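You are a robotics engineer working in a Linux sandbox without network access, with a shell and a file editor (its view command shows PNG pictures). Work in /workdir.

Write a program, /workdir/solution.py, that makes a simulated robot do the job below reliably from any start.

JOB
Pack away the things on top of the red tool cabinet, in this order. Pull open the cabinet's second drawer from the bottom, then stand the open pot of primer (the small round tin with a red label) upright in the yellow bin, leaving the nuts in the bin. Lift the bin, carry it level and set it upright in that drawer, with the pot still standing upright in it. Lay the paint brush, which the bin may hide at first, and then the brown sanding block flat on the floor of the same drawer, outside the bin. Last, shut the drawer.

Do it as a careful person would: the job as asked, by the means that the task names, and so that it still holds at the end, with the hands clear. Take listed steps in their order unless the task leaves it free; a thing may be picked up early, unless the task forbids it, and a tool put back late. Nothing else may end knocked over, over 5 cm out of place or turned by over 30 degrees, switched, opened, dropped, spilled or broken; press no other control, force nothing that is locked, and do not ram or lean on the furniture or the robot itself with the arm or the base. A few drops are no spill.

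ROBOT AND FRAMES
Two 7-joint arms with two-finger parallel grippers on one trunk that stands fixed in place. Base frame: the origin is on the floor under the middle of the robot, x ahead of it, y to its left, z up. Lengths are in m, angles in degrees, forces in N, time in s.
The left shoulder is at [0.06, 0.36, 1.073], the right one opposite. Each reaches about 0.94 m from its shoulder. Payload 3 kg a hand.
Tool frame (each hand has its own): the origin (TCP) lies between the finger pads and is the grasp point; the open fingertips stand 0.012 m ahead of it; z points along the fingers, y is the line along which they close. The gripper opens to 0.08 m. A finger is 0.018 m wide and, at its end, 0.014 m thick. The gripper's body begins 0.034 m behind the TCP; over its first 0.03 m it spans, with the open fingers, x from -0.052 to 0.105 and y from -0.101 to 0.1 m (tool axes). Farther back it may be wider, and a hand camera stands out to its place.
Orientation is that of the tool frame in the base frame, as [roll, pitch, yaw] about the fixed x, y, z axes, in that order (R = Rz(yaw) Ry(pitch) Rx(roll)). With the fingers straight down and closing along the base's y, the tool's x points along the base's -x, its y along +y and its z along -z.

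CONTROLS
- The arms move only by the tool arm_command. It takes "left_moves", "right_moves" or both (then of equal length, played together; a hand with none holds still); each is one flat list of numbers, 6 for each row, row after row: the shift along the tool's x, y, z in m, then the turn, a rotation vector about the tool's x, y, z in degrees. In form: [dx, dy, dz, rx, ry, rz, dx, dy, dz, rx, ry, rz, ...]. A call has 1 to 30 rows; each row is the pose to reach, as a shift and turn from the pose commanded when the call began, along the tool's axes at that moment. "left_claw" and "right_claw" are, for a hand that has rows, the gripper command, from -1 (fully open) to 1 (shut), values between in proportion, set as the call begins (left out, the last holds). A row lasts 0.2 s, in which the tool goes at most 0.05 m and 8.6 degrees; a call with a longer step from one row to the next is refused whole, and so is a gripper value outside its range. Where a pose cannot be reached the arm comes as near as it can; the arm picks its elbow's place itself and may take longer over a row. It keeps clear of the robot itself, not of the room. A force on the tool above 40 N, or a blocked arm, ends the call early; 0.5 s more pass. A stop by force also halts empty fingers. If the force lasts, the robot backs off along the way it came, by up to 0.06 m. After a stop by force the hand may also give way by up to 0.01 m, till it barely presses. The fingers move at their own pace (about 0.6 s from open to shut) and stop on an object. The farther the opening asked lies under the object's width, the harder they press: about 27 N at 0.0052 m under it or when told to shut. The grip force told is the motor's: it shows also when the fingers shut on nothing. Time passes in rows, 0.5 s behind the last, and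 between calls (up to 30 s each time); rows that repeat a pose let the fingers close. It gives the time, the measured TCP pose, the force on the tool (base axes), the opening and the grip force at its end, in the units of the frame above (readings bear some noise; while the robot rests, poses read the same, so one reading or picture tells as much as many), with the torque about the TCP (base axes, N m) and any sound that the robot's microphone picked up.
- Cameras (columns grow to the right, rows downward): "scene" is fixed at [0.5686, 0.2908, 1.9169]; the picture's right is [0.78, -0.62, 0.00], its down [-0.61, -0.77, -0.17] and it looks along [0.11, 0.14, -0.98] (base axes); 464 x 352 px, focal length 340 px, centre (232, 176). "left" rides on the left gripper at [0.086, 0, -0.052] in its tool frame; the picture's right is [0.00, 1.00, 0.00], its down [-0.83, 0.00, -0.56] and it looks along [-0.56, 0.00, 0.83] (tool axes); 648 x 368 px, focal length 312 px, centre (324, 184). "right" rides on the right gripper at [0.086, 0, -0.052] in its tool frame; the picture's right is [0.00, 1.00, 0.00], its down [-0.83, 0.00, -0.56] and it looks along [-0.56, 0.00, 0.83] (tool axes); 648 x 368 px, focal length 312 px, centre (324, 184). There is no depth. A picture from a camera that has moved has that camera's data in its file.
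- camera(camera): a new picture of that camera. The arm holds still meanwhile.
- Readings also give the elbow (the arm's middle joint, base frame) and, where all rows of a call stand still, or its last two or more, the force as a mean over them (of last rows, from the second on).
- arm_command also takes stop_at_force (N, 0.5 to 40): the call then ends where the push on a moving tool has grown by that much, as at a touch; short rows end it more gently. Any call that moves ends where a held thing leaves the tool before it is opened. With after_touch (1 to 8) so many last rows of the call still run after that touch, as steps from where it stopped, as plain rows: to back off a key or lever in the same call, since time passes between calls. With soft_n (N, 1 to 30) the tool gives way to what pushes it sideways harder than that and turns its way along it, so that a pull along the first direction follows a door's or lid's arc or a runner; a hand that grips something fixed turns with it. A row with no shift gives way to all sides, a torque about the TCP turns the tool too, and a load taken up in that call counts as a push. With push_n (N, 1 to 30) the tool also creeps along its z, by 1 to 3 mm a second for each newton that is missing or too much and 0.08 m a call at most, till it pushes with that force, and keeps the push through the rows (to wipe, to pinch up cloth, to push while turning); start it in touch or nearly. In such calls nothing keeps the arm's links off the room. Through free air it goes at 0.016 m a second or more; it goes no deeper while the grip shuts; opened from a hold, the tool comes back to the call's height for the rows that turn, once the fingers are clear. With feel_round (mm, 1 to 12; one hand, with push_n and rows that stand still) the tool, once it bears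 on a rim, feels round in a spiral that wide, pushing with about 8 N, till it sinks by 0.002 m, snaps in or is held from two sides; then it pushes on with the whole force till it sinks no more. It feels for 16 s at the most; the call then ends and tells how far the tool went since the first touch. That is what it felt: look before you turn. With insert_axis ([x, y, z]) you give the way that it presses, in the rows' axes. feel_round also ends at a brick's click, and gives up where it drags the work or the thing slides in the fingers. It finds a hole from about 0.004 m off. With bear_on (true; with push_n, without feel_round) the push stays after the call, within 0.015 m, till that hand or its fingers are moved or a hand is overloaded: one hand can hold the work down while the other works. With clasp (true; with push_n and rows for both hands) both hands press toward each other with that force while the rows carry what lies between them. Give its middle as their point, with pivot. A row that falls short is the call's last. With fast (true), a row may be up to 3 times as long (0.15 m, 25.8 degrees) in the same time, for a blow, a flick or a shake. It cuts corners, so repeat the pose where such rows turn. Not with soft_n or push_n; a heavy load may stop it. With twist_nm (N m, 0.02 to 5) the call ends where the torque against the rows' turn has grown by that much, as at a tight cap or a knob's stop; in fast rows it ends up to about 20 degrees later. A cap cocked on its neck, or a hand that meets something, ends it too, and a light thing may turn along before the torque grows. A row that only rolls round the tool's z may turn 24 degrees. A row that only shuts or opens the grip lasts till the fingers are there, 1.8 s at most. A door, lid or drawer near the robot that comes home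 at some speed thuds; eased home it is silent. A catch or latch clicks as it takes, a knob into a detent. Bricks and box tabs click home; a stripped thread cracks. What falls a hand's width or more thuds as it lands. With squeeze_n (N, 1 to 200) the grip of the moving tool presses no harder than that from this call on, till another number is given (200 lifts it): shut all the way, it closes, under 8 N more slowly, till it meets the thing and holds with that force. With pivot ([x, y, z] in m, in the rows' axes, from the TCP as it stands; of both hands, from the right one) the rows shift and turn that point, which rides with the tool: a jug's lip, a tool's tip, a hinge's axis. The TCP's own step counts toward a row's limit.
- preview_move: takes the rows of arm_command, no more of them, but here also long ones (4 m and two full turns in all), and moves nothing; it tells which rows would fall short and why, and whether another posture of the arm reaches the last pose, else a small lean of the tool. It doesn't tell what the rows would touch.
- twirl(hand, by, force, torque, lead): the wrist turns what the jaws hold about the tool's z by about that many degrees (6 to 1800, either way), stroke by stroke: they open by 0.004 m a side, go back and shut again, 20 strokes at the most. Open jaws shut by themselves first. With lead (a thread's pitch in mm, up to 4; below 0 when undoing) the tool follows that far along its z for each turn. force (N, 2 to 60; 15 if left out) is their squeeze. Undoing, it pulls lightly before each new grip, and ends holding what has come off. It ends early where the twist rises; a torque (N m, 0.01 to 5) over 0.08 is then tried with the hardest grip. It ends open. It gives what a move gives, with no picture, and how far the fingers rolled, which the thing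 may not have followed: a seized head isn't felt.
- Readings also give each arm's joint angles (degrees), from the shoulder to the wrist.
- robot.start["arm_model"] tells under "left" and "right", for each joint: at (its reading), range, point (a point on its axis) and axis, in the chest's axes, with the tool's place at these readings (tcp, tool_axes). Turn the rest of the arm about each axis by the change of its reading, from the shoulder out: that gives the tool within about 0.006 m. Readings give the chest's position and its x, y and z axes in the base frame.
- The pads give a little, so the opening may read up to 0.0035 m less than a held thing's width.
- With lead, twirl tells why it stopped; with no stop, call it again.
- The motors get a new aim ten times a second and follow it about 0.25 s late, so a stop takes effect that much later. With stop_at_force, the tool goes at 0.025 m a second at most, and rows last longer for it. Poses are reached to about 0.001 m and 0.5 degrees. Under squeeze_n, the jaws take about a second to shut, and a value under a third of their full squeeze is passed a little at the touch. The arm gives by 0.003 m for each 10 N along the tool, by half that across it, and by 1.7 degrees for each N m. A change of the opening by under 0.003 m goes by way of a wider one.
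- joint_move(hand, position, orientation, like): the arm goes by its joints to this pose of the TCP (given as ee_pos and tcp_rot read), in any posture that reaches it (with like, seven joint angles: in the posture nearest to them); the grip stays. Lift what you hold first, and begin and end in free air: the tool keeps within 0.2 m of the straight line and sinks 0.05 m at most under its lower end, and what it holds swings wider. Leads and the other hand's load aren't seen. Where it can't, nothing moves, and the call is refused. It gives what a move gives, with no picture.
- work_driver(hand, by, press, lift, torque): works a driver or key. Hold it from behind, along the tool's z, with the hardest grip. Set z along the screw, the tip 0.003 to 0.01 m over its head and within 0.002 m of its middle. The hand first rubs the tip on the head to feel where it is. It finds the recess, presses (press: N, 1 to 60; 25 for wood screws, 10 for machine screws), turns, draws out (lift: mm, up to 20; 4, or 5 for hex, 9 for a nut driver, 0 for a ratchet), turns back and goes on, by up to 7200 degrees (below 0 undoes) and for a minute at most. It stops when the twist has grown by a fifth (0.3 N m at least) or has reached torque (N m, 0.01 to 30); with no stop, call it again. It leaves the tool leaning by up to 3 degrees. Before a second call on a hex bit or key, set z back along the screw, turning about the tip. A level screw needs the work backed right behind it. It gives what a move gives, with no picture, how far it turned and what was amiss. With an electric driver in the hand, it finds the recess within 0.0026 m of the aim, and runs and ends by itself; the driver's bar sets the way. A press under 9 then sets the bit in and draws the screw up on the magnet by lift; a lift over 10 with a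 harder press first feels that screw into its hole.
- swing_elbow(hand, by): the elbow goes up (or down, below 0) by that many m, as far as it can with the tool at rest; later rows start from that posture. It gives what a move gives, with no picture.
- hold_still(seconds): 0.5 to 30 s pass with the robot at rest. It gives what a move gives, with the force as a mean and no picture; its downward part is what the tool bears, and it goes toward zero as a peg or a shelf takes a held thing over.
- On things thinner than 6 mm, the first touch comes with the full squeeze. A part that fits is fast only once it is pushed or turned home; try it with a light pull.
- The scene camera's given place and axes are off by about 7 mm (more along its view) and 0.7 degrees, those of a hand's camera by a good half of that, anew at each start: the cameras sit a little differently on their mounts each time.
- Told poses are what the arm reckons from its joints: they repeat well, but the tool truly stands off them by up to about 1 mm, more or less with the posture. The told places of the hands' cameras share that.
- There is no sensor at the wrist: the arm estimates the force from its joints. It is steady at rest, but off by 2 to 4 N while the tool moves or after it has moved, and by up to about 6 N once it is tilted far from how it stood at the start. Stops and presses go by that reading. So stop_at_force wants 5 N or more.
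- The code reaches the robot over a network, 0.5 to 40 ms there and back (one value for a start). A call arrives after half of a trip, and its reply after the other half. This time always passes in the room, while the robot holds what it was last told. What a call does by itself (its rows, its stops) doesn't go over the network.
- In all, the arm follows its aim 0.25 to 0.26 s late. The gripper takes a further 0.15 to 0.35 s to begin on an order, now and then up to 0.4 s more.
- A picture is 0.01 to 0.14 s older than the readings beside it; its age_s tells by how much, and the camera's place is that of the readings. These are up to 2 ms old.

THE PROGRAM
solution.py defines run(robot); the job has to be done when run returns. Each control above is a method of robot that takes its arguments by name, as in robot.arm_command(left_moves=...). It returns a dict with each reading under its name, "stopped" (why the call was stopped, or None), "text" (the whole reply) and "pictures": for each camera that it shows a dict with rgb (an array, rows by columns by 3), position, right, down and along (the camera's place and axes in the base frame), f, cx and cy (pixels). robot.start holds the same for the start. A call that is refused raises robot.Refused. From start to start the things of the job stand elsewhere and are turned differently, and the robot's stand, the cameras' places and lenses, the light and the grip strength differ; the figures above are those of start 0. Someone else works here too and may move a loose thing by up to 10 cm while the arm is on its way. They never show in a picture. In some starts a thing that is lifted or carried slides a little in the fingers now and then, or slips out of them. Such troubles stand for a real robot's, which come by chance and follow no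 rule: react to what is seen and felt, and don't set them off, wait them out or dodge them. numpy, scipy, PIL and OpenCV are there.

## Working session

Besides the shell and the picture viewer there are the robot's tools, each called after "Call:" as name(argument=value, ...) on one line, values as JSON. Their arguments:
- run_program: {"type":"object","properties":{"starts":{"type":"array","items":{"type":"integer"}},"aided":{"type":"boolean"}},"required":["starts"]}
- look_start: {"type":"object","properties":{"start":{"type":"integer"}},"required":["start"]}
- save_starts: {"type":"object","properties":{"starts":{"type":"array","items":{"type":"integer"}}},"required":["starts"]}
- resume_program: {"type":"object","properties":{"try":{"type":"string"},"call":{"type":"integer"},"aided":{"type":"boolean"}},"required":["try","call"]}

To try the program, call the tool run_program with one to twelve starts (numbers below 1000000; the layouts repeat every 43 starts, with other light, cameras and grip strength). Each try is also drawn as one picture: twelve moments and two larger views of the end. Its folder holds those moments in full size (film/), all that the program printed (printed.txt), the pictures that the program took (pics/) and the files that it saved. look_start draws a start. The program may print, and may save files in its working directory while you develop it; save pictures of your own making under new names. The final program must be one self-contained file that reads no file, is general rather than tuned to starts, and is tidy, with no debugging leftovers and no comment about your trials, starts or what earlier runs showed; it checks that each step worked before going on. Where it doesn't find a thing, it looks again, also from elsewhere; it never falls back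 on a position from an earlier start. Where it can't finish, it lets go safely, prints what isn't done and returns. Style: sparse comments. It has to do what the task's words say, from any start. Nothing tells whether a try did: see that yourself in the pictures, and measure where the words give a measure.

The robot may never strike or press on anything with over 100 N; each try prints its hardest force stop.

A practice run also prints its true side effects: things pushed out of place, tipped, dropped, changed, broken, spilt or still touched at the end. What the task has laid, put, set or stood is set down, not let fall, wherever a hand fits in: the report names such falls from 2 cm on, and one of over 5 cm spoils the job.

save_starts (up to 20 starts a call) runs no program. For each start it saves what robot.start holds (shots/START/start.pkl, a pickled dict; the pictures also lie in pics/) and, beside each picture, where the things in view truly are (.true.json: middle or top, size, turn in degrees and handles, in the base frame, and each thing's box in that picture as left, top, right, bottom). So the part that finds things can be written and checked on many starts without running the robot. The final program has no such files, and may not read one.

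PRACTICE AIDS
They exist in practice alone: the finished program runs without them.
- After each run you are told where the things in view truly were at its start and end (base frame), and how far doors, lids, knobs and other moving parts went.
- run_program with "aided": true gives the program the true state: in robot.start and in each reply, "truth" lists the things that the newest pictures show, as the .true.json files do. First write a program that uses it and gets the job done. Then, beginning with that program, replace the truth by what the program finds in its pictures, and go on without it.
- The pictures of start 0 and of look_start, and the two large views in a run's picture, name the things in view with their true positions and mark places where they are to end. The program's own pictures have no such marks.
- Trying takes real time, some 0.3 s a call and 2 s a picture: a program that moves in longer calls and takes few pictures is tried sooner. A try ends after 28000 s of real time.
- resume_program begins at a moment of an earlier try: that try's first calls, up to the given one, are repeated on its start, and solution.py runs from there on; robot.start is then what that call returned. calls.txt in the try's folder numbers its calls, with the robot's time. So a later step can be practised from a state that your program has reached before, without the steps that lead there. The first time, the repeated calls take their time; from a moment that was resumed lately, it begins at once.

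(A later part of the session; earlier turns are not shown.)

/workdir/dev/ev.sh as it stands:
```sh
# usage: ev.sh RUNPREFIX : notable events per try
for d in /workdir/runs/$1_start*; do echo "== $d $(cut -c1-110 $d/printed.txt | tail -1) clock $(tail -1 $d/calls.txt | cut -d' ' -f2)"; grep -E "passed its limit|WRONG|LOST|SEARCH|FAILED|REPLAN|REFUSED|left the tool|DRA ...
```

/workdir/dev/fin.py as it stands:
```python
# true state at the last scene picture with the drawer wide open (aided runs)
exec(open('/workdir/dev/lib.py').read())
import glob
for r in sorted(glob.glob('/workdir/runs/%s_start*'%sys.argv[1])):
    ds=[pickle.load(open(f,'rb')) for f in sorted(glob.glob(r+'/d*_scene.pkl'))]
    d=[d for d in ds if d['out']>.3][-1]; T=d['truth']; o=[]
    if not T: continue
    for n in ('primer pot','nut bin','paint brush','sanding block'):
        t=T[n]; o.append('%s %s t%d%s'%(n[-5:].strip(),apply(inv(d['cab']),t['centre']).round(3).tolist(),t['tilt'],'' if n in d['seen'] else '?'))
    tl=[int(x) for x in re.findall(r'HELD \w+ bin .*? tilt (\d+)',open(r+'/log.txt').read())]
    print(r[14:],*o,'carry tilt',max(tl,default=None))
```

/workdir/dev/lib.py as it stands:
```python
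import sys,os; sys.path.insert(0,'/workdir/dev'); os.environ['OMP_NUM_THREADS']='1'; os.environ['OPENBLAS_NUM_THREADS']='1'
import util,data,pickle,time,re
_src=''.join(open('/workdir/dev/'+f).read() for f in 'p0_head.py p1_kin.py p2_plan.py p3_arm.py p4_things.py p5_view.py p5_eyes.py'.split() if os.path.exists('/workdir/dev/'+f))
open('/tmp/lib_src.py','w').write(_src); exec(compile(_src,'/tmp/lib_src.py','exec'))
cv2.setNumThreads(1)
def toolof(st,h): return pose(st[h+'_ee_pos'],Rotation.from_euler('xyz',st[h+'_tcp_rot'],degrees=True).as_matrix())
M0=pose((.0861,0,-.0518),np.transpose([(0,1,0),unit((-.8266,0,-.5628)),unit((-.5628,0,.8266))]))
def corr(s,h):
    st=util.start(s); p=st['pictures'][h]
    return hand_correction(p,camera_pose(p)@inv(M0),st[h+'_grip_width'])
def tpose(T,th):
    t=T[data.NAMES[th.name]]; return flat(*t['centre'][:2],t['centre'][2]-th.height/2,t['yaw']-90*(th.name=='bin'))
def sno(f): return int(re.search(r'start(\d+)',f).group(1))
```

Call:
run_program(starts=[129,131,133,135,137,143,146,148,149,150,151,153], aided=true)

```text
start 129: the program ran to its end; ended at 484 s after 279 calls; force stops 0; side effects: none; picture: runs/032_start129/film.png
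truly, at the start (base frame, m): fifth tool cabinet drawer middle [0.682, 0.399, 0.433], slid to 0.0 (shut 0.0, open 0.375); primer pot middle [0.947, 0.402, 0.997], turned -55.0 degrees; nut bin top [0.643, 0.395, 0.964], turned 41.0 degrees; nut bin middle [0.643, 0.395, 1.022], turned 41.0 degrees; paint brush middle [0.793, 0.643, 0.968], turned -46.0 degrees; sanding block middle [0.561, 0.606, 0.975], turned 178.0 degrees; nut middle [0.677, 0.356, 0.968], turned -138.0 degrees; nut middle [0.716, 0.376, 0.968], turned -109.0 degrees; top tool cabinet drawer middle [0.687, 0.404, 0.872], slid to 0.0 (shut 0.0, open 0.375)
truly, at the end (base frame, m): fifth tool cabinet drawer middle [0.682, 0.399, 0.433], slid to -0.0 (shut 0.0, open 0.375); sanding block middle [0.629, 0.528, 0.381], turned 135.0 degrees
truly, parts that move: fifth tool cabinet drawer slides from 0 (shut) to 375 (open) mm: 0 at the start, 0 to 369.5 on the way, -0 at the end; top tool cabinet drawer slides from 0 (shut) to 375 (open) mm: 0 at the start, 0 to 0 on the way, 0 at the end; second tool cabinet drawer slides from 0 (shut) to 375 (open) mm: 0 at the start, 0 to 0 on the way, 0 at the end; third tool cabinet drawer slides from 0 (shut) to 375 (open) mm: 0 at the start, 0 to 0 on the way, 0 at the end; fourth tool cabinet drawer slides from 0 (shut) to 375 (open) mm: 0 at the start, 0 to 0 on the way, 0 at the end; bottom tool cabinet drawer slides from 0 (shut) to 375 (open) mm: 0 at the start, 0 to 0 on the way, 0 at the end
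All things are packed away and the drawer is shut.

start 131: the program ran to its end; ended at 512 s after 298 calls; force stops 0; side effects: none; picture: runs/032_start131/film.png
truly, at the start (base frame, m): fifth tool cabinet drawer middle [0.715, -0.3, 0.433], slid to 0.0 (shut 0.0, open 0.375); primer pot middle [0.658, -0.543, 0.997], turned 53.0 degrees; nut bin top [0.71, -0.3, 0.964], turned -180.0 degrees; nut bin middle [0.71, -0.3, 1.022], turned -180.0 degrees; paint brush middle [0.942, -0.131, 0.968], turned 65.0 degrees; sanding block middle [0.802, -0.089, 0.975], turned -53.0 degrees; nut middle [0.749, -0.28, 0.968], turned 14.0 degrees; nut middle [0.756, -0.378, 0.968], turned 41.0 degrees; nut middle [0.757, -0.251, 0.968], turned 51.0 degrees; top tool cabinet drawer middle [0.721, -0.3, 0.872], slid to 0.0 (shut 0.0, open 0.375)
truly, at the end (base frame, m): fifth tool cabinet drawer middle [0.715, -0.3, 0.433], slid to -0.0 (shut 0.0, open 0.375); nut bin middle [0.771, -0.106, 0.429], turned -90.0 degrees; paint brush middle [0.738, -0.47, 0.374], turned 150.0 degrees; sanding block middle [0.768, -0.347, 0.381], turned -91.0 degrees
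truly, parts that move: fifth tool cabinet drawer slides from 0 (shut) to 375 (open) mm: 0 at the start, 0 to 367.9 on the way, -0 at the end; top tool cabinet drawer slides from 0 (shut) to 375 (open) mm: 0 at the start, 0 to 0 on the way, 0 at the end; fourth tool cabinet drawer slides from 0 (shut) to 375 (open) mm: 0 at the start, 0 to 0 on the way, 0 at the end; third tool cabinet drawer slides from 0 (shut) to 375 (open) mm: 0 at the start, 0 to 0 on the way, 0 at the end; bottom tool cabinet drawer slides from 0 (shut) to 375 (open) mm: 0 at the start, 0 to 0 on the way, 0 at the end; second tool cabinet drawer slides from 0 (shut) to 375 (open) mm: 0 at the start, 0 to 0 on the way, 0 at the end; right steel cupboard door turns from 0 (shut) to 105 (open) degrees: 0 at the start, 0 to 0 on the way, 0 at the end
All things are packed away and the drawer is shut.

start 133: the program ran to its end; ended at 569 s after 352 calls; force stops 0; side effects: none; picture: runs/032_start133/film.png
truly, at the start (base frame, m): fifth tool cabinet drawer middle [0.715, 0.05, 0.433], slid to 0.0 (shut 0.0, open 0.375); primer pot middle [0.737, -0.186, 0.997], turned -101.0 degrees; nut bin top [0.71, 0.05, 0.964], turned -180.0 degrees; nut bin middle [0.71, 0.05, 1.022], turned -180.0 degrees; paint brush middle [0.925, 0.095, 0.968], turned -160.0 degrees; sanding block middle [0.662, 0.294, 0.975], turned -27.0 degrees; nut middle [0.71, 0.101, 0.968], turned 1.0 degrees; nut middle [0.757, 0.099, 0.968], turned 51.0 degrees; nut middle [0.703, -0.019, 0.968], turned 16.0 degrees; nut middle [0.707, 0.058, 0.968], turned 42.0 degrees; nut middle [0.749, 0.069, 0.968], turned 14.0 degrees; nut middle [0.716, 0.013, 0.968], turned 42.0 degrees; nut middle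 [0.756, -0.028, 0.968], turned 41.0 degrees; nut middle [0.742, 0.022, 0.968], turned 26.0 degrees
truly, at the end (base frame, m): fifth tool cabinet drawer middle [0.715, 0.05, 0.433], slid to -0.0 (shut 0.0, open 0.375); sanding block middle [0.8, 0.206, 0.381], turned 0.0 degrees
truly, parts that move: fifth tool cabinet drawer slides from 0 (shut) to 375 (open) mm: 0 at the start, 0 to 366 on the way, -0 at the end; top tool cabinet drawer slides from 0 (shut) to 375 (open) mm: 0 at the start, 0 to 0 on the way, 0 at the end; right steel cupboard door turns from 0 (shut) to 105 (open) degrees: 0 at the start, 0 to 0 on the way, 0 at the end; third tool cabinet drawer slides from 0 (shut) to 375 (open) mm: 0 at the start, 0 to 0 on the way, 0 at the end; second tool cabinet drawer slides from 0 (shut) to 375 (open) mm: 0 at the start, 0 to 0 on the way, 0 at the end; fourth tool cabinet drawer slides from 0 (shut) to 375 (open) mm: 0 at the start, 0 to 0 on the way, 0 at the end; bottom tool cabinet drawer slides from 0 (shut) to 375 (open) mm: 0 at the start, 0 to 0 on the way, 0 at the end
All things are packed away and the drawer is shut.

start 135: the program ran to its end; ended at 511 s after 309 calls; force stops 0; side effects: none; picture: runs/032_start135/film.png
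truly, at the start (base frame, m): fifth tool cabinet drawer middle [0.765, 0.1, 0.433], slid to 0.0 (shut 0.0, open 0.375); primer pot middle [0.723, -0.165, 0.997], turned -138.0 degrees; nut bin top [0.76, 0.1, 0.964], turned -180.0 degrees; nut bin middle [0.76, 0.1, 1.022], turned -180.0 degrees; paint brush middle [0.948, 0.314, 0.968], turned -94.0 degrees; sanding block middle [0.834, 0.352, 0.975], turned 67.0 degrees
truly, at the end (base frame, m): fifth tool cabinet drawer middle [0.765, 0.1, 0.433], slid to -0.0 (shut 0.0, open 0.375); nut bin middle [0.821, -0.095, 0.429], turned 90.0 degrees; paint brush middle [0.815, 0.272, 0.374], turned 0.0 degrees; sanding block middle [0.818, 0.151, 0.381], turned 1.0 degrees
truly, parts that move: fifth tool cabinet drawer slides from 0 (shut) to 375 (open) mm: 0 at the start, 0 to 366.5 on the way, -0 at the end; top tool cabinet drawer slides from 0 (shut) to 375 (open) mm: 0 at the start, 0 to 0 on the way, 0 at the end; right steel cupboard door turns from 0 (shut) to 105 (open) degrees: 0 at the start, 0 to 0 on the way, 0 at the end; fourth tool cabinet drawer slides from 0 (shut) to 375 (open) mm: 0 at the start, 0 to 0 on the way, 0 at the end; third tool cabinet drawer slides from 0 (shut) to 375 (open) mm: 0 at the start, 0 to 0 on the way, 0 at the end; second tool cabinet drawer slides from 0 (shut) to 375 (open) mm: 0 at the start, 0 to 0 on the way, 0 at the end; bottom tool cabinet drawer slides from 0 (shut) to 375 (open) mm: 0 at the start, 0 to 0 on the way, 0 at the end
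All things are packed away and the drawer is shut.

start 137: the program ran to its end; ended at 457 s after 278 calls; force stops 1, the hardest at 40 N; side effects: none; picture: runs/032_start137/film.png
truly, at the start (base frame, m): fifth tool cabinet drawer middle [0.665, -0.1, 0.433], slid to 0.0 (shut 0.0, open 0.375); primer pot middle [0.877, -0.331, 0.997], turned -147.0 degrees; nut bin top [0.66, -0.1, 0.964], turned -180.0 degrees; nut bin middle [0.66, -0.1, 1.022], turned -180.0 degrees; paint brush middle [0.892, -0.108, 0.968], turned 56.0 degrees; sanding block middle [0.736, 0.17, 0.975], turned 95.0 degrees; nut middle [0.706, -0.178, 0.968], turned 41.0 degrees; nut middle [0.666, -0.136, 0.968], turned 42.0 degrees; nut middle [0.692, -0.128, 0.968], turned 26.0 degrees; nut middle [0.657, -0.092, 0.968], turned 42.0 degrees; nut middle [0.699, -0.08, 0.968], turned 14.0 degrees; nut middle [0.66, -0.048, 0.968], turned 1.0 degrees; nut middle [0.707, -0.051, 0.968], turned 51.0 degrees; top tool cabinet drawer middle [0.671, -0.1, 0.872], slid to 0.0 (shut 0.0, open 0.375); second tool cabinet drawer middle [0.671, -0.1, 0.779], slid to 0.0 (shut 0.0, open 0.375)
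truly, at the end (base frame, m): fifth tool cabinet drawer middle [0.665, -0.1, 0.433], slid to -0.0 (shut 0.0, open 0.375); paint brush middle [0.655, -0.008, 0.374], turned 119.0 degrees; sanding block middle [0.742, 0.055, 0.381], turned 90.0 degrees
truly, parts that move: fifth tool cabinet drawer slides from 0 (shut) to 375 (open) mm: 0 at the start, 0 to 356.6 on the way, -0 at the end; top tool cabinet drawer slides from 0 (shut) to 375 (open) mm: 0 at the start, 0 to 0 on the way, 0 at the end; second tool cabinet drawer slides from 0 (shut) to 375 (open) mm: 0 at the start, 0 to 0 on the way, 0 at the end; right steel cupboard door turns from 0 (shut) to 105 (open) degrees: 0 at the start, 0 to 0 on the way, 0 at the end; fourth tool cabinet drawer slides from 0 (shut) to 375 (open) mm: 0 at the start, 0 to 0 on the way, 0 at the end; third tool cabinet drawer slides from 0 (shut) to 375 (open) mm: 0 at the start, 0 to 0 on the way, 0 at the end; bottom tool cabinet drawer slides from 0 (shut) to 375 (open) mm: 0 at the start, 0 to 0 on the way, 0 at the end
All things are packed away and the drawer is shut.

start 143: the program ran to its end; ended at 581 s after 333 calls; force stops 0; side effects: none; picture: runs/032_start143/film.png
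truly, at the start (base frame, m): fifth tool cabinet drawer middle [0.682, 0.258, 0.433], slid to 0.0 (shut 0.0, open 0.375); primer pot middle [0.962, 0.162, 0.997], turned 105.0 degrees; nut bin top [0.679, 0.255, 0.964], turned -135.0 degrees; nut bin middle [0.679, 0.255, 1.022], turned -135.0 degrees; paint brush middle [0.835, 0.474, 0.968], turned -43.0 degrees; sanding block middle [0.642, 0.591, 0.975], turned -100.0 degrees; nut middle [0.643, 0.291, 0.968], turned 46.0 degrees; nut middle [0.678, 0.322, 0.968], turned 96.0 degrees; nut middle [0.671, 0.258, 0.968], turned 87.0 degrees; nut middle [0.693, 0.296, 0.968], turned 59.0 degrees; nut middle [0.723, 0.201, 0.968], turned 61.0 degrees; nut middle [0.709, 0.233, 0.968], turned 87.0 degrees; nut middle [0.721, 0.257, 0.968], turned 71.0 degrees; nut middle [0.766, 0.232, 0.968], turned 86.0 degrees; top tool cabinet drawer middle [0.687, 0.262, 0.872], slid to 0.0 (shut 0.0, open 0.375)
truly, at the end (base frame, m): fifth tool cabinet drawer middle [0.682, 0.258, 0.433], slid to -0.0 (shut 0.0, open 0.375); sanding block middle [0.682, 0.332, 0.381], turned -45.0 degrees
truly, parts that move: fifth tool cabinet drawer slides from 0 (shut) to 375 (open) mm: 0 at the start, 0 to 368 on the way, -0 at the end; top tool cabinet drawer slides from 0 (shut) to 375 (open) mm: 0 at the start, 0 to 0 on the way, 0 at the end; second tool cabinet drawer slides from 0 (shut) to 375 (open) mm: 0 at the start, 0 to 0 on the way, 0 at the end; third tool cabinet drawer slides from 0 (shut) to 375 (open) mm: 0 at the start, 0 to 0 on the way, 0 at the end; fourth tool cabinet drawer slides from 0 (shut) to 375 (open) mm: 0 at the start, 0 to 0 on the way, 0 at the end; bottom tool cabinet drawer slides from 0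 (shut) to 375 (open) mm: 0 at the start, 0 to 0 on the way, 0 at the end
All things are packed away and the drawer is shut.

start 146: the program ran to its end; ended at 535 s after 321 calls; force stops 1, the hardest at 40 N; side effects: none; picture: runs/032_start146/film.png
truly, at the start (base frame, m): fifth tool cabinet drawer middle [0.715, 0.25, 0.433], slid to 0.0 (shut 0.0, open 0.375); primer pot middle [0.72, 0.054, 0.997], turned 20.0 degrees; nut bin top [0.71, 0.25, 0.964], turned -180.0 degrees; nut bin middle [0.71, 0.25, 1.022], turned -180.0 degrees; paint brush middle [0.975, 0.19, 0.968], turned 121.0 degrees; sanding block middle [0.802, 0.504, 0.975], turned 118.0 degrees; nut middle [0.71, 0.302, 0.968], turned 1.0 degrees; nut middle [0.707, 0.258, 0.968], turned 42.0 degrees; nut middle [0.703, 0.181, 0.968], turned 16.0 degrees; nut middle [0.757, 0.299, 0.968], turned 51.0 degrees; nut middle [0.716, 0.214, 0.968], turned 42.0 degrees; nut middle [0.749, 0.27, 0.968], turned 14.0 degrees; nut middle [0.742, 0.222, 0.968], turned 26.0 degrees; nut middle [0.756, 0.172, 0.968], turned 41.0 degrees; top tool cabinet drawer middle [0.721, 0.25, 0.872], slid to 0.0 (shut 0.0, open 0.375)
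truly, at the end (base frame, m): fifth tool cabinet drawer middle [0.715, 0.25, 0.433], slid to -0.0 (shut 0.0, open 0.375); paint brush middle [0.705, 0.396, 0.374], turned 60.0 degrees; sanding block middle [0.826, 0.377, 0.381], turned -180.0 degrees; press ram middle [0.57, -0.47, 1.146], slid to 0.0 (shut 0.0, open 0.045); press die middle [0.57, -0.47, 1.018], slid to -0.0 (shut 0.0, open 0.007)
truly, parts that move: fifth tool cabinet drawer slides from 0 (shut) to 375 (open) mm: 0 at the start, 0 to 365 on the way, -0 at the end; top tool cabinet drawer slides from 0 (shut) to 375 (open) mm: 0 at the start, 0 to 0 on the way, 0 at the end; right steel cupboard door turns from 0 (shut) to 105 (open) degrees: 0 at the start, 0 to 0 on the way, 0 at the end; third tool cabinet drawer slides from 0 (shut) to 375 (open) mm: 0 at the start, 0 to 0 on the way, 0 at the end; second tool cabinet drawer slides from 0 (shut) to 375 (open) mm: 0 at the start, 0 to 0 on the way, 0 at the end; fourth tool cabinet drawer slides from 0 (shut) to 375 (open) mm: 0 at the start, 0 to 0 on the way, 0 at the end; bottom tool cabinet drawer slides from 0 (shut) to 375 (open) mm: 0 at the start, 0 to 0 on the way, 0 at the end; press ram slides from 0 (shut) to 45 (open) mm: 0 at the start, 0 to 0 on the way, 0 at the end
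All things are packed away and the drawer is shut.

start 148: the program ran to its end; ended at 404 s after 239 calls; force stops 0; side effects: none; picture: runs/032_start148/film.png
truly, at the start (base frame, m): fifth tool cabinet drawer middle [0.753, 0.329, 0.433], slid to 0.0 (shut 0.0, open 0.375); primer pot middle [0.863, 0.151, 0.997], turned 173.0 degrees; nut bin top [0.677, 0.412, 0.964], turned 40.0 degrees; nut bin middle [0.677, 0.412, 1.022], turned 40.0 degrees; paint brush middle [0.843, 0.496, 0.968], turned 134.0 degrees; sanding block middle [0.632, 0.626, 0.975], turned -131.0 degrees; nut middle [0.638, 0.469, 0.968], turned -124.0 degrees; nut middle [0.649, 0.436, 0.968], turned -97.0 degrees; nut middle [0.664, 0.492, 0.968], turned -99.0 degrees
truly, at the end (base frame, m): fifth tool cabinet drawer middle [0.753, 0.329, 0.433], slid to -0.0 (shut 0.0, open 0.375); paint brush middle [0.657, 0.502, 0.374], turned -105.0 degrees; sanding block middle [0.77, 0.472, 0.381], turned -135.0 degrees
truly, parts that move: fifth tool cabinet drawer slides from 0 (shut) to 375 (open) mm: 0 at the start, 0 to 368.2 on the way, -0 at the end; top tool cabinet drawer slides from 0 (shut) to 375 (open) mm: 0 at the start, 0 to 0 on the way, 0 at the end; second tool cabinet drawer slides from 0 (shut) to 375 (open) mm: 0 at the start, 0 to 0 on the way, 0 at the end; third tool cabinet drawer slides from 0 (shut) to 375 (open) mm: 0 at the start, 0 to 0 on the way, 0 at the end; fourth tool cabinet drawer slides from 0 (shut) to 375 (open) mm: 0 at the start, 0 to 0 on the way, 0 at the end; bottom tool cabinet drawer slides from 0 (shut) to 375 (open) mm: 0 at the start, 0 to 0 on the way, 0 at the end
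All things are packed away and the drawer is shut.

start 149: the program ran to its end; ended at 504 s after 307 calls; force stops 0; side effects: none; picture: runs/032_start149/film.png
truly, at the start (base frame, m): fifth tool cabinet drawer middle [0.715, 0.15, 0.433], slid to 0.0 (shut 0.0, open 0.375); primer pot middle [0.713, -0.075, 0.997], turned -65.0 degrees; nut bin top [0.71, 0.15, 0.964], turned -180.0 degrees; nut bin middle [0.71, 0.15, 1.022], turned -180.0 degrees; paint brush middle [0.929, 0.094, 0.968], turned -89.0 degrees; sanding block middle [0.78, 0.374, 0.975], turned -169.0 degrees; press lever middle [0.615, -0.519, 1.317], turned to -0.0 degrees (shut 0.0, open 86.0); top tool cabinet drawer middle [0.721, 0.15, 0.872], slid to 0.0 (shut 0.0, open 0.375)
truly, at the end (base frame, m): fifth tool cabinet drawer middle [0.715, 0.15, 0.433], slid to -0.0 (shut 0.0, open 0.375); paint brush middle [0.798, 0.342, 0.374], turned -30.0 degrees; sanding block middle [0.768, 0.22, 0.381], turned -90.0 degrees; press ram middle [0.57, -0.57, 1.146], slid to 0.0 (shut 0.0, open 0.045); press lever middle [0.615, -0.519, 1.317], turned to -0.0 degrees (shut 0.0, open 86.0)
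truly, parts that move: fifth tool cabinet drawer slides from 0 (shut) to 375 (open) mm: 0 at the start, 0 to 367.3 on the way, -0 at the end; press lever turns from 0 (shut) to 86 (open) degrees: -0 at the start, -0 to -0 on the way, -0 at the end; top tool cabinet drawer slides from 0 (shut) to 375 (open) mm: 0 at the start, 0 to 0 on the way, 0 at the end; press ram slides from 0 (shut) to 45 (open) mm: 0 at the start, 0 to 0 on the way, 0 at the end; right steel cupboard door turns from 0 (shut) to 105 (open) degrees: 0 at the start, 0 to 0 on the way, 0 at the end; third tool cabinet drawer slides from 0 (shut) to 375 (open) mm: 0 at the start, 0 to 0 on the way, 0 at the end; second tool cabinet drawer slides from 0 (shut) to 375 (open) mm: 0 at the start, 0 to 0 on the way, 0 at the end; fourth tool cabinet drawer slides from 0 (shut) to 375 (open) mm: 0 at the start, 0 to 0 on the way, 0 at the end
All things are packed away and the drawer is shut.

start 150: the program ran to its end; ended at 557 s after 331 calls; force stops 0; side effects: none; picture: runs/032_start150/film.png
truly, at the start (base frame, m): fifth tool cabinet drawer middle [0.765, 0.1, 0.433], slid to 0.0 (shut 0.0, open 0.375); primer pot middle [0.728, -0.174, 0.997], turned 103.0 degrees; nut bin top [0.76, 0.1, 0.964], turned -180.0 degrees; nut bin middle [0.76, 0.1, 1.022], turned -180.0 degrees; paint brush middle [0.975, 0.234, 0.968], turned -74.0 degrees; sanding block middle [0.825, 0.331, 0.975], turned -143.0 degrees; nut middle [0.753, 0.031, 0.968], turned 16.0 degrees; nut middle [0.726, 0.067, 0.968], turned 54.0 degrees; nut middle [0.806, 0.022, 0.968], turned 41.0 degrees; nut middle [0.766, 0.064, 0.968], turned 42.0 degrees; nut middle [0.792, 0.072, 0.968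], turned 26.0 degrees; nut middle [0.757, 0.108, 0.968], turned 42.0 degrees; nut middle [0.76, 0.152, 0.968], turned 1.0 degrees
truly, at the end (base frame, m): fifth tool cabinet drawer middle [0.765, 0.1, 0.433], slid to -0.0 (shut 0.0, open 0.375); paint brush middle [0.819, 0.29, 0.374], turned -150.0 degrees; sanding block middle [0.818, 0.17, 0.381], turned -180.0 degrees
truly, parts that move: fifth tool cabinet drawer slides from 0 (shut) to 375 (open) mm: 0 at the start, 0 to 365.9 on the way, -0 at the end; top tool cabinet drawer slides from 0 (shut) to 375 (open) mm: 0 at the start, 0 to 0 on the way, 0 at the end; right steel cupboard door turns from 0 (shut) to 105 (open) degrees: 0 at the start, 0 to 0 on the way, 0 at the end; fourth tool cabinet drawer slides from 0 (shut) to 375 (open) mm: 0 at the start, 0 to 0 on the way, 0 at the end; third tool cabinet drawer slides from 0 (shut) to 375 (open) mm: 0 at the start, 0 to 0 on the way, 0 at the end; bottom tool cabinet drawer slides from 0 (shut) to 375 (open) mm: 0 at the start, 0 to 0 on the way, 0 at the end; second tool cabinet drawer slides from 0 (shut) to 375 (open) mm: 0 at the start, 0 to 0 on the way, 0 at the end; press die slides from 0 (shut) to 7 (open) mm: -0 at the start, -0 to -0 on the way, -0 at the end
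All things are packed away and the drawer is shut.

start 151: the program ran to its end; ended at 463 s after 255 calls; force stops 1, the hardest at 40 N; side effects: none; picture: runs/032_start151/film.png
truly, at the start (base frame, m): fifth tool cabinet drawer middle [0.612, 0.612, 0.433], slid to 0.0 (shut 0.0, open 0.375); primer pot middle [0.824, 0.438, 0.997], turned 37.0 degrees; nut bin top [0.608, 0.608, 0.964], turned -135.0 degrees; nut bin middle [0.608, 0.608, 1.022], turned -135.0 degrees; paint brush middle [0.808, 0.73, 0.968], turned -5.0 degrees; sanding block middle [0.566, 0.843, 0.975], turned 51.0 degrees; nut middle [0.572, 0.644, 0.968], turned 46.0 degrees; nut middle [0.601, 0.611, 0.968], turned 87.0 degrees; nut middle [0.652, 0.554, 0.968], turned 61.0 degrees; nut middle [0.622, 0.65, 0.968], turned 59.0 degrees; nut middle [0.607, 0.676, 0.968], turned 96.0 degrees; nut middle [0.651, 0.611, 0.968], turned 71.0 degrees; nut middle [0.696, 0.586, 0.968], turned 86.0 degrees; top tool cabinet drawer middle [0.616, 0.616, 0.872], slid to 0.0 (shut 0.0, open 0.375)
truly, at the end (base frame, m): fifth tool cabinet drawer middle [0.612, 0.612, 0.433], slid to -0.0 (shut 0.0, open 0.375); paint brush middle [0.569, 0.644, 0.374], turned 165.0 degrees; sanding block middle [0.589, 0.749, 0.381], turned 136.0 degrees
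truly, parts that move: fifth tool cabinet drawer slides from 0 (shut) to 375 (open) mm: 0 at the start, 0 to 367 on the way, -0 at the end; top tool cabinet drawer slides from 0 (shut) to 375 (open) mm: 0 at the start, 0 to 0 on the way, 0 at the end; second tool cabinet drawer slides from 0 (shut) to 375 (open) mm: 0 at the start, 0 to 0 on the way, 0 at the end; third tool cabinet drawer slides from 0 (shut) to 375 (open) mm: 0 at the start, 0 to 0 on the way, 0 at the end; fourth tool cabinet drawer slides from 0 (shut) to 375 (open) mm: 0 at the start, 0 to 0 on the way, 0 at the end; bottom tool cabinet drawer slides from 0 (shut) to 375 (open) mm: 0 at the start, 0 to 0 on the way, 0 at the end
All things are packed away and the drawer is shut.

start 153: the program ran to its end; ended at 607 s after 349 calls; force stops 0; side effects: none; picture: runs/032_start153/film.png
truly, at the start (base frame, m): fifth tool cabinet drawer middle [0.715, 0.05, 0.433], slid to 0.0 (shut 0.0, open 0.375); primer pot middle [0.858, -0.217, 0.997], turned 174.0 degrees; nut bin top [0.71, 0.05, 0.964], turned -180.0 degrees; nut bin middle [0.71, 0.05, 1.022], turned -180.0 degrees; paint brush middle [0.907, 0.158, 0.968], turned -47.0 degrees; sanding block middle [0.665, 0.301, 0.975], turned -109.0 degrees; nut middle [0.703, -0.019, 0.968], turned 16.0 degrees; nut middle [0.756, -0.028, 0.968], turned 41.0 degrees; nut middle [0.676, 0.017, 0.968], turned 54.0 degrees; nut middle [0.716, 0.014, 0.968], turned 42.0 degrees; nut middle [0.742, 0.022, 0.968], turned 26.0 degrees; nut middle [0.707, 0.058, 0.968], turned 42.0 degrees; nut middle [0.749, 0.07, 0.968], turned 14.0 degrees; nut middle [0.71, 0.102, 0.968], turned 1.0 degrees; nut middle [0.757,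 0.099, 0.968], turned 51.0 degrees; top tool cabinet drawer middle [0.721, 0.05, 0.872], slid to 0.0 (shut 0.0, open 0.375)
truly, at the end (base frame, m): fifth tool cabinet drawer middle [0.715, 0.05, 0.433], slid to -0.0 (shut 0.0, open 0.375); paint brush middle [0.798, 0.237, 0.374], turned 30.0 degrees; sanding block middle [0.77, 0.1, 0.381], turned 180.0 degrees
truly, parts that move: fifth tool cabinet drawer slides from 0 (shut) to 375 (open) mm: 0 at the start, 0 to 370 on the way, -0 at the end; top tool cabinet drawer slides from 0 (shut) to 375 (open) mm: 0 at the start, 0 to 0 on the way, 0 at the end; right steel cupboard door turns from 0 (shut) to 105 (open) degrees: 0 at the start, 0 to 0 on the way, 0 at the end; second tool cabinet drawer slides from 0 (shut) to 375 (open) mm: 0 at the start, 0 to 0 on the way, 0 at the end; third tool cabinet drawer slides from 0 (shut) to 375 (open) mm: 0 at the start, 0 to 0 on the way, 0 at the end; fourth tool cabinet drawer slides from 0 (shut) to 375 (open) mm: 0 at the start, 0 to 0 on the way, 0 at the end; bottom tool cabinet drawer slides from 0 (shut) to 375 (open) mm: 0 at the start, 0 to 0 on the way, 0 at the end
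All things are packed away and the drawer is shut.
```

```bash
cd /workdir && bash dev/ev.sh 032 170 && python dev/fin.py 032
```

```text
== /workdir/runs/032_start129 All things are packed away and the drawer is shut. clock 484.0
P pot left 1.98 0.29 0.12 0.96; P pot left 1.07 0.127 0.022 0.973; P bin left 0.63 -0.165 -0.19 0.366; 
SEE #171 s pot+ n0.91/0.55/0.17 17mm 0d WRONG | bin+ n0.82/0.62 6mm 0d | brush+ n0.99/0.69 2mm -0d | block+ n0.99/0.87 3mm 2d
SEE #172 s pot+ n0.91/0.53/0.16 17mm 0d WRONG | bin+ n0.82/0.63 6mm 0d | brush+ n1.00/0.69 2mm -0d | block+ n0.99/0.87 3mm 1d
P brush left 1.21 -0.165 0.01 0.366; P sanding block left 0.97 -0.165 0.13 0.366; 
== /workdir/runs/032_start131 All things are packed away and the drawer is shut. clock 512.2
SEE #16 r pot- d0.65/0.39/0.04 LOST | bin+ d0.96/0.92 2mm 0d | brush+ d0.97/0.91 2mm -1d | block+ d1.00/0.94 3mm 1d
P pot right 1.07 0.152 -0.001 0.973; P bin right 0.66 -0.164 0.19 0.366; DRAG brush; P brush right 1.23 -0.194 -0.17 0.366; P sanding block right 1.08 -0.164 -0.05 0.366; 
== /workdir/runs/032_start133 All things are packed away and the drawer is shut. clock 569.4
P pot right 0.37 0.14 -0.24 0.96; P pot left 1.17 0.149 0. 0.973; P bin left 0.62 -0.165 -0.19 0.366; 
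SEE #174 s pot+ n0.92/0.50/0.16 18mm 0d WRONG | bin+ n0.76/0.62 6mm 0d | brush+ n0.99/0.60 9mm 0d | block+ n0.93/0.78 6mm -1d
SEE #175 s pot+ n0.92/0.49/0.16 17mm 0d WRONG | bin+ n0.76/0.62 6mm 0d | brush+ n0.99/0.60 9mm 0d | block+ n0.94/0.81 6mm -1d
P brush left 2.30 -0.225 0.07 0.366; 
SEE #182 s pot+ n0.92/0.49/0.17 17mm 0d WRONG | bin+ n0.75/0.62 6mm 0d | brush-  9mm 0d | block+ n0.90/0.36 6mm -1d
FAILED take
SEE #194 s pot+ n0.93/0.49/0.17 17mm 0d WRONG | bin+ n0.76/0.61 6mm 0d | brush+ n0.99/0.66 10mm 1d | block+ n0.94/0.81 6mm -1d
P brush left 2.32 -0.225 0.07 0.366; 
SEE #201 s pot+ n0.91/0.49/0.17 17mm 0d WRONG | bin+ n0.76/0.63 6mm 0d | brush-  10mm 1d | block+ n0.91/0.29 6mm -1d
SEE #231 s pot+ n0.92/0.50/0.17 18mm 0d WRONG | bin+ n0.76/0.61 6mm 0d | brush+ n0.99/0.73 2mm 0d | block+ n0.93/0.79 6mm -1d
SEE #232 s pot+ n0.92/0.49/0.17 17mm 0d WRONG | bin+ n0.76/0.61 6mm 0d | brush+ n0.99/0.72 2mm 0d | block+ n0.92/0.78 6mm -1d
P sanding block left 0.77 -0.135 0.15 0.366; 
SEE #237 s pot+ n0.92/0.50/0.17 17mm 0d WRONG | bin+ n0.76/0.62 6mm 0d | brush+ n0.99/0.70 2mm 0d | block- n0.80/0.00 6mm -1d
  #244 411.3 l arm_c moves=13 p[0.534, 0.257, 1.015] F[-1.3, -0.1, 0.5] w0.0 32.7 STOP row 8: the held thing left the tool
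HELD advance sanding block [0.638, 0.295, 0.981] tilt 6 slid [-86.  70.  34.] w 0.0 pot tilt 0
SEE #251 s pot+ n0.92/0.50/0.17 18mm 0d WRONG | bin+ n0.76/0.61 6mm 0d | brush+ n0.99/0.75 2mm 0d | block+ d0.98/0.83 12mm -1d TILT6
P sanding block left 0.91 -0.135 0.15 0.366; 
SEE #259 s pot+ n0.96/0.52/0.15 9mm 0d | bin+ n0.76/0.62 6mm 0d | brush+ n0.99/0.77 2mm 0d | block- n0.98/0.18 15mm -5d WRONG TILT5
SEE #279 s pot+ n0.93/0.50/0.16 18mm 0d WRONG | bin+ n0.77/0.62 6mm 0d | brush+ n0.99/0.77 2mm 0d
SEE #280 l pot-  18mm 0d WRONG | bin- n0.96/0.01 6mm 0d | brush- n0.70/0.01 2mm 0d
SEE #299 s pot+ n0.93/0.49/0.17 17mm 0d WRONG | bin+ n0.76/0.63 6mm 0d | brush+ n0.99/0.77 2mm 0d | block+ n0.91/0.75 2mm 0d
SEE #300 s pot+ n0.93/0.50/0.17 17mm 0d WRONG | bin+ n0.77/0.61 6mm 0d | brush+ n0.99/0.77 2mm 0d | block+ n0.90/0.72 2mm 0d
== /workdir/runs/032_start135 All things are packed away and the drawer is shut. clock 510.5
P pot left 2.59 0.149 0.001 0.973; P bin left 0.66 -0.165 -0.19 0.366; 
HELD advance bin [0.448, -0.087, 0.631] tilt 9 slid [-0. 15. 26.] w 0.0094 pot tilt 9
HELD advance bin [0.448, -0.087, 0.447] tilt 9 slid [-1. 15. 25.] w 0.0094 pot tilt 9
SEE #140 s pot+ n0.86/0.44/0.18 18mm 0d WRONG | bin+ n0.82/0.61 6mm 0d | brush+ n0.99/0.75 7mm 1d | block+ n0.92/0.72 4mm -1d
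SEE #141 s pot+ n0.86/0.44/0.18 18mm 0d WRONG | bin+ n0.82/0.63 6mm 0d | brush+ n0.99/0.73 7mm 1d | block+ n0.91/0.69 4mm -1d
P sanding block left 1.19 0.14 0. 0.96; 
SEE #148 s pot+ n0.86/0.44/0.18 18mm 0d WRONG | bin+ n0.81/0.62 6mm 0d | brush+ n0.99/0.33 7mm 1d | block- n0.80/0.00 4mm -1d
SEE #170 s pot+ n0.87/0.44/0.18 18mm 0d WRONG | bin+ n0.82/0.63 6mm 0d | brush+ n0.99/0.73 7mm 1d | block+ n0.86/0.59 1mm 0d
DRAG brush; 
SEE #187 s pot+ n0.85/0.44/0.18 18mm 0d WRONG | bin+ n0.81/0.61 6mm 0d | brush+ n0.99/0.82 8mm 0d | block+ n0.87/0.63 1mm 0d
DRAG brush; 
SEE #204 s pot+ n0.86/0.44/0.18 18mm 0d WRONG | bin+ n0.82/0.63 6mm 0d | brush+ n0.99/0.81 9mm 2d | block+ n0.85/0.59 1mm 0d
P brush left 0.88 -0.165 0.17 0.366; 
SEE #211 s pot+ n0.86/0.44/0.18 18mm 0d WRONG | bin+ n0.81/0.63 6mm 0d | brush-  9mm 2d | block+ n0.99/0.91 6mm 1d
SEE #225 s pot+ n0.86/0.44/0.18 18mm 0d WRONG | bin+ n0.82/0.64 6mm 0d
SEE #226 l pot-  18mm 0d WRONG | bin- n0.96/0.01 6mm 0d
SEE #242 s pot+ n0.87/0.44/0.18 18mm 0d WRONG | bin+ n0.82/0.63 6mm 0d | brush+ n0.99/0.81 3mm 0d | block+ n0.86/0.62 6mm 1d
SEE #243 s pot+ n0.86/0.44/0.18 18mm 0d WRONG | bin+ n0.81/0.62 6mm 0d | brush+ n0.99/0.76 3mm 0d | block+ n0.86/0.62 6mm 1d
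P sanding block left 0.82 -0.165 0.05 0.366; 
SEE #250 s pot+ n0.86/0.45/0.18 18mm 0d WRONG | bin+ n0.81/0.63 6mm 0d | brush+ n0.99/0.76 3mm 0d | block+ n0.98/0.36 6mm 1d
SEE #262 s pot+ n0.87/0.44/0.18 18mm 0d WRONG | bin+ n0.82/0.64 6mm 0d | brush-  3mm 0d
SEE #263 l pot- n0.97/0.00/0.02 18mm 0d WRONG | bin- n0.99/0.12 6mm 0d | brush+ n0.93/0.67 4mm 0d
SEE #279 s pot+ n0.87/0.44/0.18 18mm 0d WRONG | bin+ n0.82/0.63 6mm 0d | brush+ n0.98/0.79 4mm 0d | block+ n0.98/0.81 0mm -1d
SEE #280 s pot+ n0.87/0.44/0.18 18mm 0d WRONG | bin+ n0.82/0.63 6mm 0d | brush+ n0.99/0.78 4mm 0d | block+ n0.98/0.84 0mm -1d
== /workdir/runs/032_start137 All things are packed away and the drawer is shut. clock 456.9
P pot right 0.94 0.152 -0. 0.973; P bin right 0.71 -0.157 -0.19 0.366; P brush right 2.21 -0.217 0.09 0.366; 
  #165 266.4 r arm_c moves=9 stop_at_force=5.45 p[0.327, -0.069, 0.38] F[1.1, -0.7, 2.3] w0.0299 28.0 STOP row 8: the force on the tool passed its limit at 40 N (the read
P sanding block left 0.89 -0.127 0.15 0.366; 
== /workdir/runs/032_start143 All things are packed away and the drawer is shut. clock 581.1
P bin left 0.33 0.17 0.15 0.96; P pot left 1.83 0.14 -0.06 0.96; 
FAILED aim
P pot left 1.91 0.14 -0.06 0.96; P pot left 1.23 0.167 0.159 0.973; P bin left 0.62 -0.165 -0.19 0.366; P brush left 1.92 -0.135 0.17 0.366; P sanding block left 0.90 -0.165 0.05 0.366; 
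== /workdir/runs/032_start146 All things are packed away and the drawer is shut. clock 534.8
P pot left 1.72 0.152 0.001 0.973; P bin left 0.66 -0.164 -0.19 0.366; 
  #123 204.4 l joint dq 16.4 p[0.6, 0.217, 1.071] F[-1.9, 0.4, -3.1] w0.003 40.8 stopped: the force on the tool passed its limit at 40 N (the readings are from after the 
DRAG brush; 
SEE #169 s pot+ n0.92/0.65/0.12 20mm 0d WRONG | bin+ n0.78/0.57 4mm -1d | brush+ n1.00/0.82 6mm 1d | block+ n0.96/0.83 1mm 0d
P brush left 1.26 -0.224 0.15 0.366; 
SEE #177 s pot+ n0.91/0.65/0.12 20mm 0d WRONG | bin+ n0.76/0.58 4mm -1d | brush+ n0.99/0.30 6mm 1d | block+ n0.94/0.83 1mm 0d
SEE #193 s pot+ n0.92/0.66/0.13 19mm 0d WRONG | bin+ n0.72/0.46 4mm -1d
SEE #194 l pot-  19mm 0d WRONG | bin-  4mm -1d
SEE #218 s pot+ n0.88/0.70/0.11 18mm 0d WRONG | bin+ n0.77/0.57 4mm -1d | brush+ n0.97/0.77 2mm 0d | block+ n0.95/0.84 1mm 0d
SEE #219 s pot+ n0.92/0.65/0.12 20mm 0d WRONG | bin+ n0.78/0.57 4mm -1d | brush+ n0.98/0.82 2mm 0d | block+ n0.95/0.83 1mm 0d
P sanding block left 0.95 -0.104 0.13 0.366; 
SEE #226 s pot+ n0.92/0.68/0.11 19mm 0d WRONG | bin+ n0.77/0.57 4mm -1d | brush+ n0.98/0.77 2mm 0d | block- n0.95/0.10 1mm 0d
SEE #243 s pot+ n0.92/0.67/0.11 19mm 0d WRONG | bin+ n0.77/0.56 4mm -1d | brush+ n0.98/0.77 2mm 0d
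SEE #244 l pot-  19mm 0d WRONG | bin- n0.98/0.02 4mm -1d | brush-  2mm 0d
SEE #262 s pot+ n0.91/0.68/0.12 19mm 0d WRONG | bin+ n0.78/0.57 4mm -1d | brush+ n0.98/0.79 2mm 0d | block+ n0.91/0.75 0mm 0d
SEE #263 s pot+ n0.92/0.65/0.12 20mm 0d WRONG | bin+ n0.77/0.56 4mm -1d | brush+ n0.97/0.78 2mm 0d | block+ n0.90/0.74 0mm 0d
== /workdir/runs/032_start148 All things are packed away and the drawer is shut. clock 403.5
P pot left 1.09 0.163 0.112 0.973; P bin left 0.82 -0.164 -0.19 0.366; 
HELD advance bin [0.662, -0.03, 0.633] tilt 7 slid [  2. -15.  24.] w 0.0088 pot tilt 7
HELD advance bin [0.662, -0.031, 0.448] tilt 7 slid [  1. -14.  25.] w 0.0088 pot tilt 7
P brush left 0.97 -0.164 0.19 0.366; P sanding block left 1.30 -0.104 0.09 0.366; 
== /workdir/runs/032_start149 All things are packed away and the drawer is shut. clock 504.1
P pot left 1.16 0.151 0.001 0.973; P bin left 0.62 -0.165 -0.19 0.366; DRAG brush; P brush left 1.00 -0.135 0.19 0.366; P sanding block left 0.88 -0.165 0.07 0.366; 
== /workdir/runs/032_start150 All things are packed away and the drawer is shut. clock 557.3
P pot left 2.16 0.148 -0.001 0.973; 
HELD advance pot [0.761, 0.102, 1.15] tilt 7 slid [-3. -3.  7.] w 0.0053 pot tilt 7
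HELD advance pot [0.761, 0.104, 1.033] tilt 7 slid [-3. -3.  6.] w 0.0053 pot tilt 7
P bin left 0.66 -0.165 -0.19 0.366; 
HELD lifted bin [0.757, 0.099, 1.031] tilt 7 slid [-0. 13. 24.] w 0.0087 pot tilt 7
HELD advance bin [0.449, -0.086, 0.628] tilt 11 slid [-1. 18. 28.] w 0.0103 pot tilt 11
HELD advance bin [0.447, -0.086, 0.444] tilt 11 slid [-0. 18. 28.] w 0.0103 pot tilt 11
DRAG brush; P brush left 1.42 -0.135 0.19 0.366; 
HELD lifted brush [0.867, 0.12, 0.977] tilt 7 slid [-3. -0. 10.] w 0.0304 pot tilt 0
  #183 308.0 l arm_c moves=17 p[0.73, 0.237, 1.013] F[-0.8, 1.5, -0.8] w0.0 16.6 STOP row 7: the held thing left the tool
HELD advance brush [0.726, 0.18, 0.968] tilt 0 slid [-50. -47.  29.] w 0.0 pot tilt 0
P sanding block left 1.42 0.11 0.24 0.96; P brush left 1.19 -0.165 0.19 0.366; P sanding block left 0.91 -0.165 0.07 0.366; 
== /workdir/runs/032_start151 All things are packed away and the drawer is shut. clock 462.9
P pot left 1.08 0.153 -0.001 0.973; P bin left 0.66 -0.164 -0.19 0.366; P brush left 2.06 -0.224 0.05 0.366; 
  #158 268.6 l arm_c moves=9 stop_at_force=5.45 p[0.378, 0.36, 0.381] F[0.0, -0.4, 1.0] w0.0304 35.7 STOP row 8: the force on the tool passed its limit at 40 N (the readi
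P sanding block left 2.18 -0.104 0.07 0.366; 
SEE #178 s pot+ n0.86/0.45/0.17 8mm 0d | bin+ n0.82/0.64 4mm 0d | brush+ n0.99/0.74 1mm 0d | block- n0.95/0.17 87mm -1d WRONG
FAILED aim
P sanding block left 1.90 -0.134 0.11 0.366; 
== /workdir/runs/032_start153 All things are packed away and the drawer is shut. clock 606.8
P pot right 0.59 0.14 -0.24 0.96; P bin left 1.46 0.14 -0.06 0.96; P pot right 1.61 0.147 -0.061 0.973; P bin left 0.66 -0.164 -0.19 0.366; P brush left 2.13 -0.134 0.19 0.366; 
SEE #214 s pot+ n0.92/0.49/0.17 15mm 0d WRONG | bin+ n0.74/0.60 4mm 0d | brush- n0.95/0.15 3mm 1d | block- n0.98/0.10 4mm -1d
P sanding block left 1.05 -0.164 0.05 0.366; 
SEE #272 s pot+ n0.92/0.51/0.16 15mm 0d WRONG | bin+ n0.75/0.59 6mm 0d | brush-  2mm 1d
SEE #273 l pot- n1.00/0.20/0.05 15mm 0d WRONG | bin+ n0.97/0.26 6mm 0d | brush+ n0.96/0.47 1mm 2d
032_start129 r pot [-0.165, -0.195, 0.415] t0 t bin [-0.162, -0.195, 0.429] t0 brush [-0.167, 0.009, 0.374] t0 block [-0.165, 0.13, 0.381] t0 carry tilt 4
032_start131 r pot [-0.164, 0.195, 0.415] t0 t bin [-0.165, 0.193, 0.429] t0 brush [-0.194, -0.172, 0.374] t0 block [-0.165, -0.049, 0.381] t0 carry tilt 2
032_start133 r pot [-0.161, -0.193, 0.415] t0 t bin [-0.167, -0.195, 0.429] t0 brush [-0.223, 0.069, 0.374] t0 block [-0.133, 0.151, 0.381] t0 carry tilt 1
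032_start135 r pot [-0.162, -0.198, 0.415] t0 t bin [-0.164, -0.196, 0.429] t0 brush [-0.168, 0.171, 0.374] t0 block [-0.165, 0.05, 0.381] t0 carry tilt 9
032_start137 r pot [-0.153, -0.192, 0.415] t0 t bin [-0.158, -0.193, 0.429] t0 brush [-0.214, 0.087, 0.374] t0 block [-0.126, 0.15, 0.381] t0 carry tilt 4
032_start143 r pot [-0.164, -0.193, 0.415] t0 t bin [-0.165, -0.196, 0.429] t0 brush [-0.135, 0.17, 0.374] t0 block [-0.165, 0.05, 0.381] t0 carry tilt 2
032_start146 r pot [-0.162, -0.197, 0.415] t0 t bin [-0.165, -0.194, 0.429] t0 brush [-0.226, 0.15, 0.374] t0 block [-0.104, 0.13, 0.381] t0 carry tilt 2
032_start148 r pot [-0.166, -0.196, 0.415] t0 t bin [-0.164, -0.194, 0.429] t0 brush [-0.164, 0.191, 0.374] t0 block [-0.105, 0.09, 0.381] t0 carry tilt 7
032_start149 r pot [-0.162, -0.196, 0.415] t0 t bin [-0.165, -0.196, 0.429] t0 brush [-0.135, 0.19, 0.374] t0 block [-0.164, 0.068, 0.381] t0 carry tilt 1
032_start150 r pot [-0.164, -0.197, 0.415] t0 t bin [-0.164, -0.196, 0.429] t0 brush [-0.163, 0.19, 0.374] t0 block [-0.165, 0.07, 0.381] t0 carry tilt 11
032_start151 r pot [-0.16, -0.195, 0.415] t0 t bin [-0.163, -0.194, 0.429] t0 brush [-0.224, 0.051, 0.374] t0 block [-0.135, 0.111, 0.381] t0 carry tilt 1
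032_start153 r pot [-0.166, -0.193, 0.415] t0 t bin [-0.169, -0.193, 0.429] t0 brush [-0.136, 0.188, 0.374] t0 block [-0.164, 0.051, 0.381] t0 carry tilt 2
```

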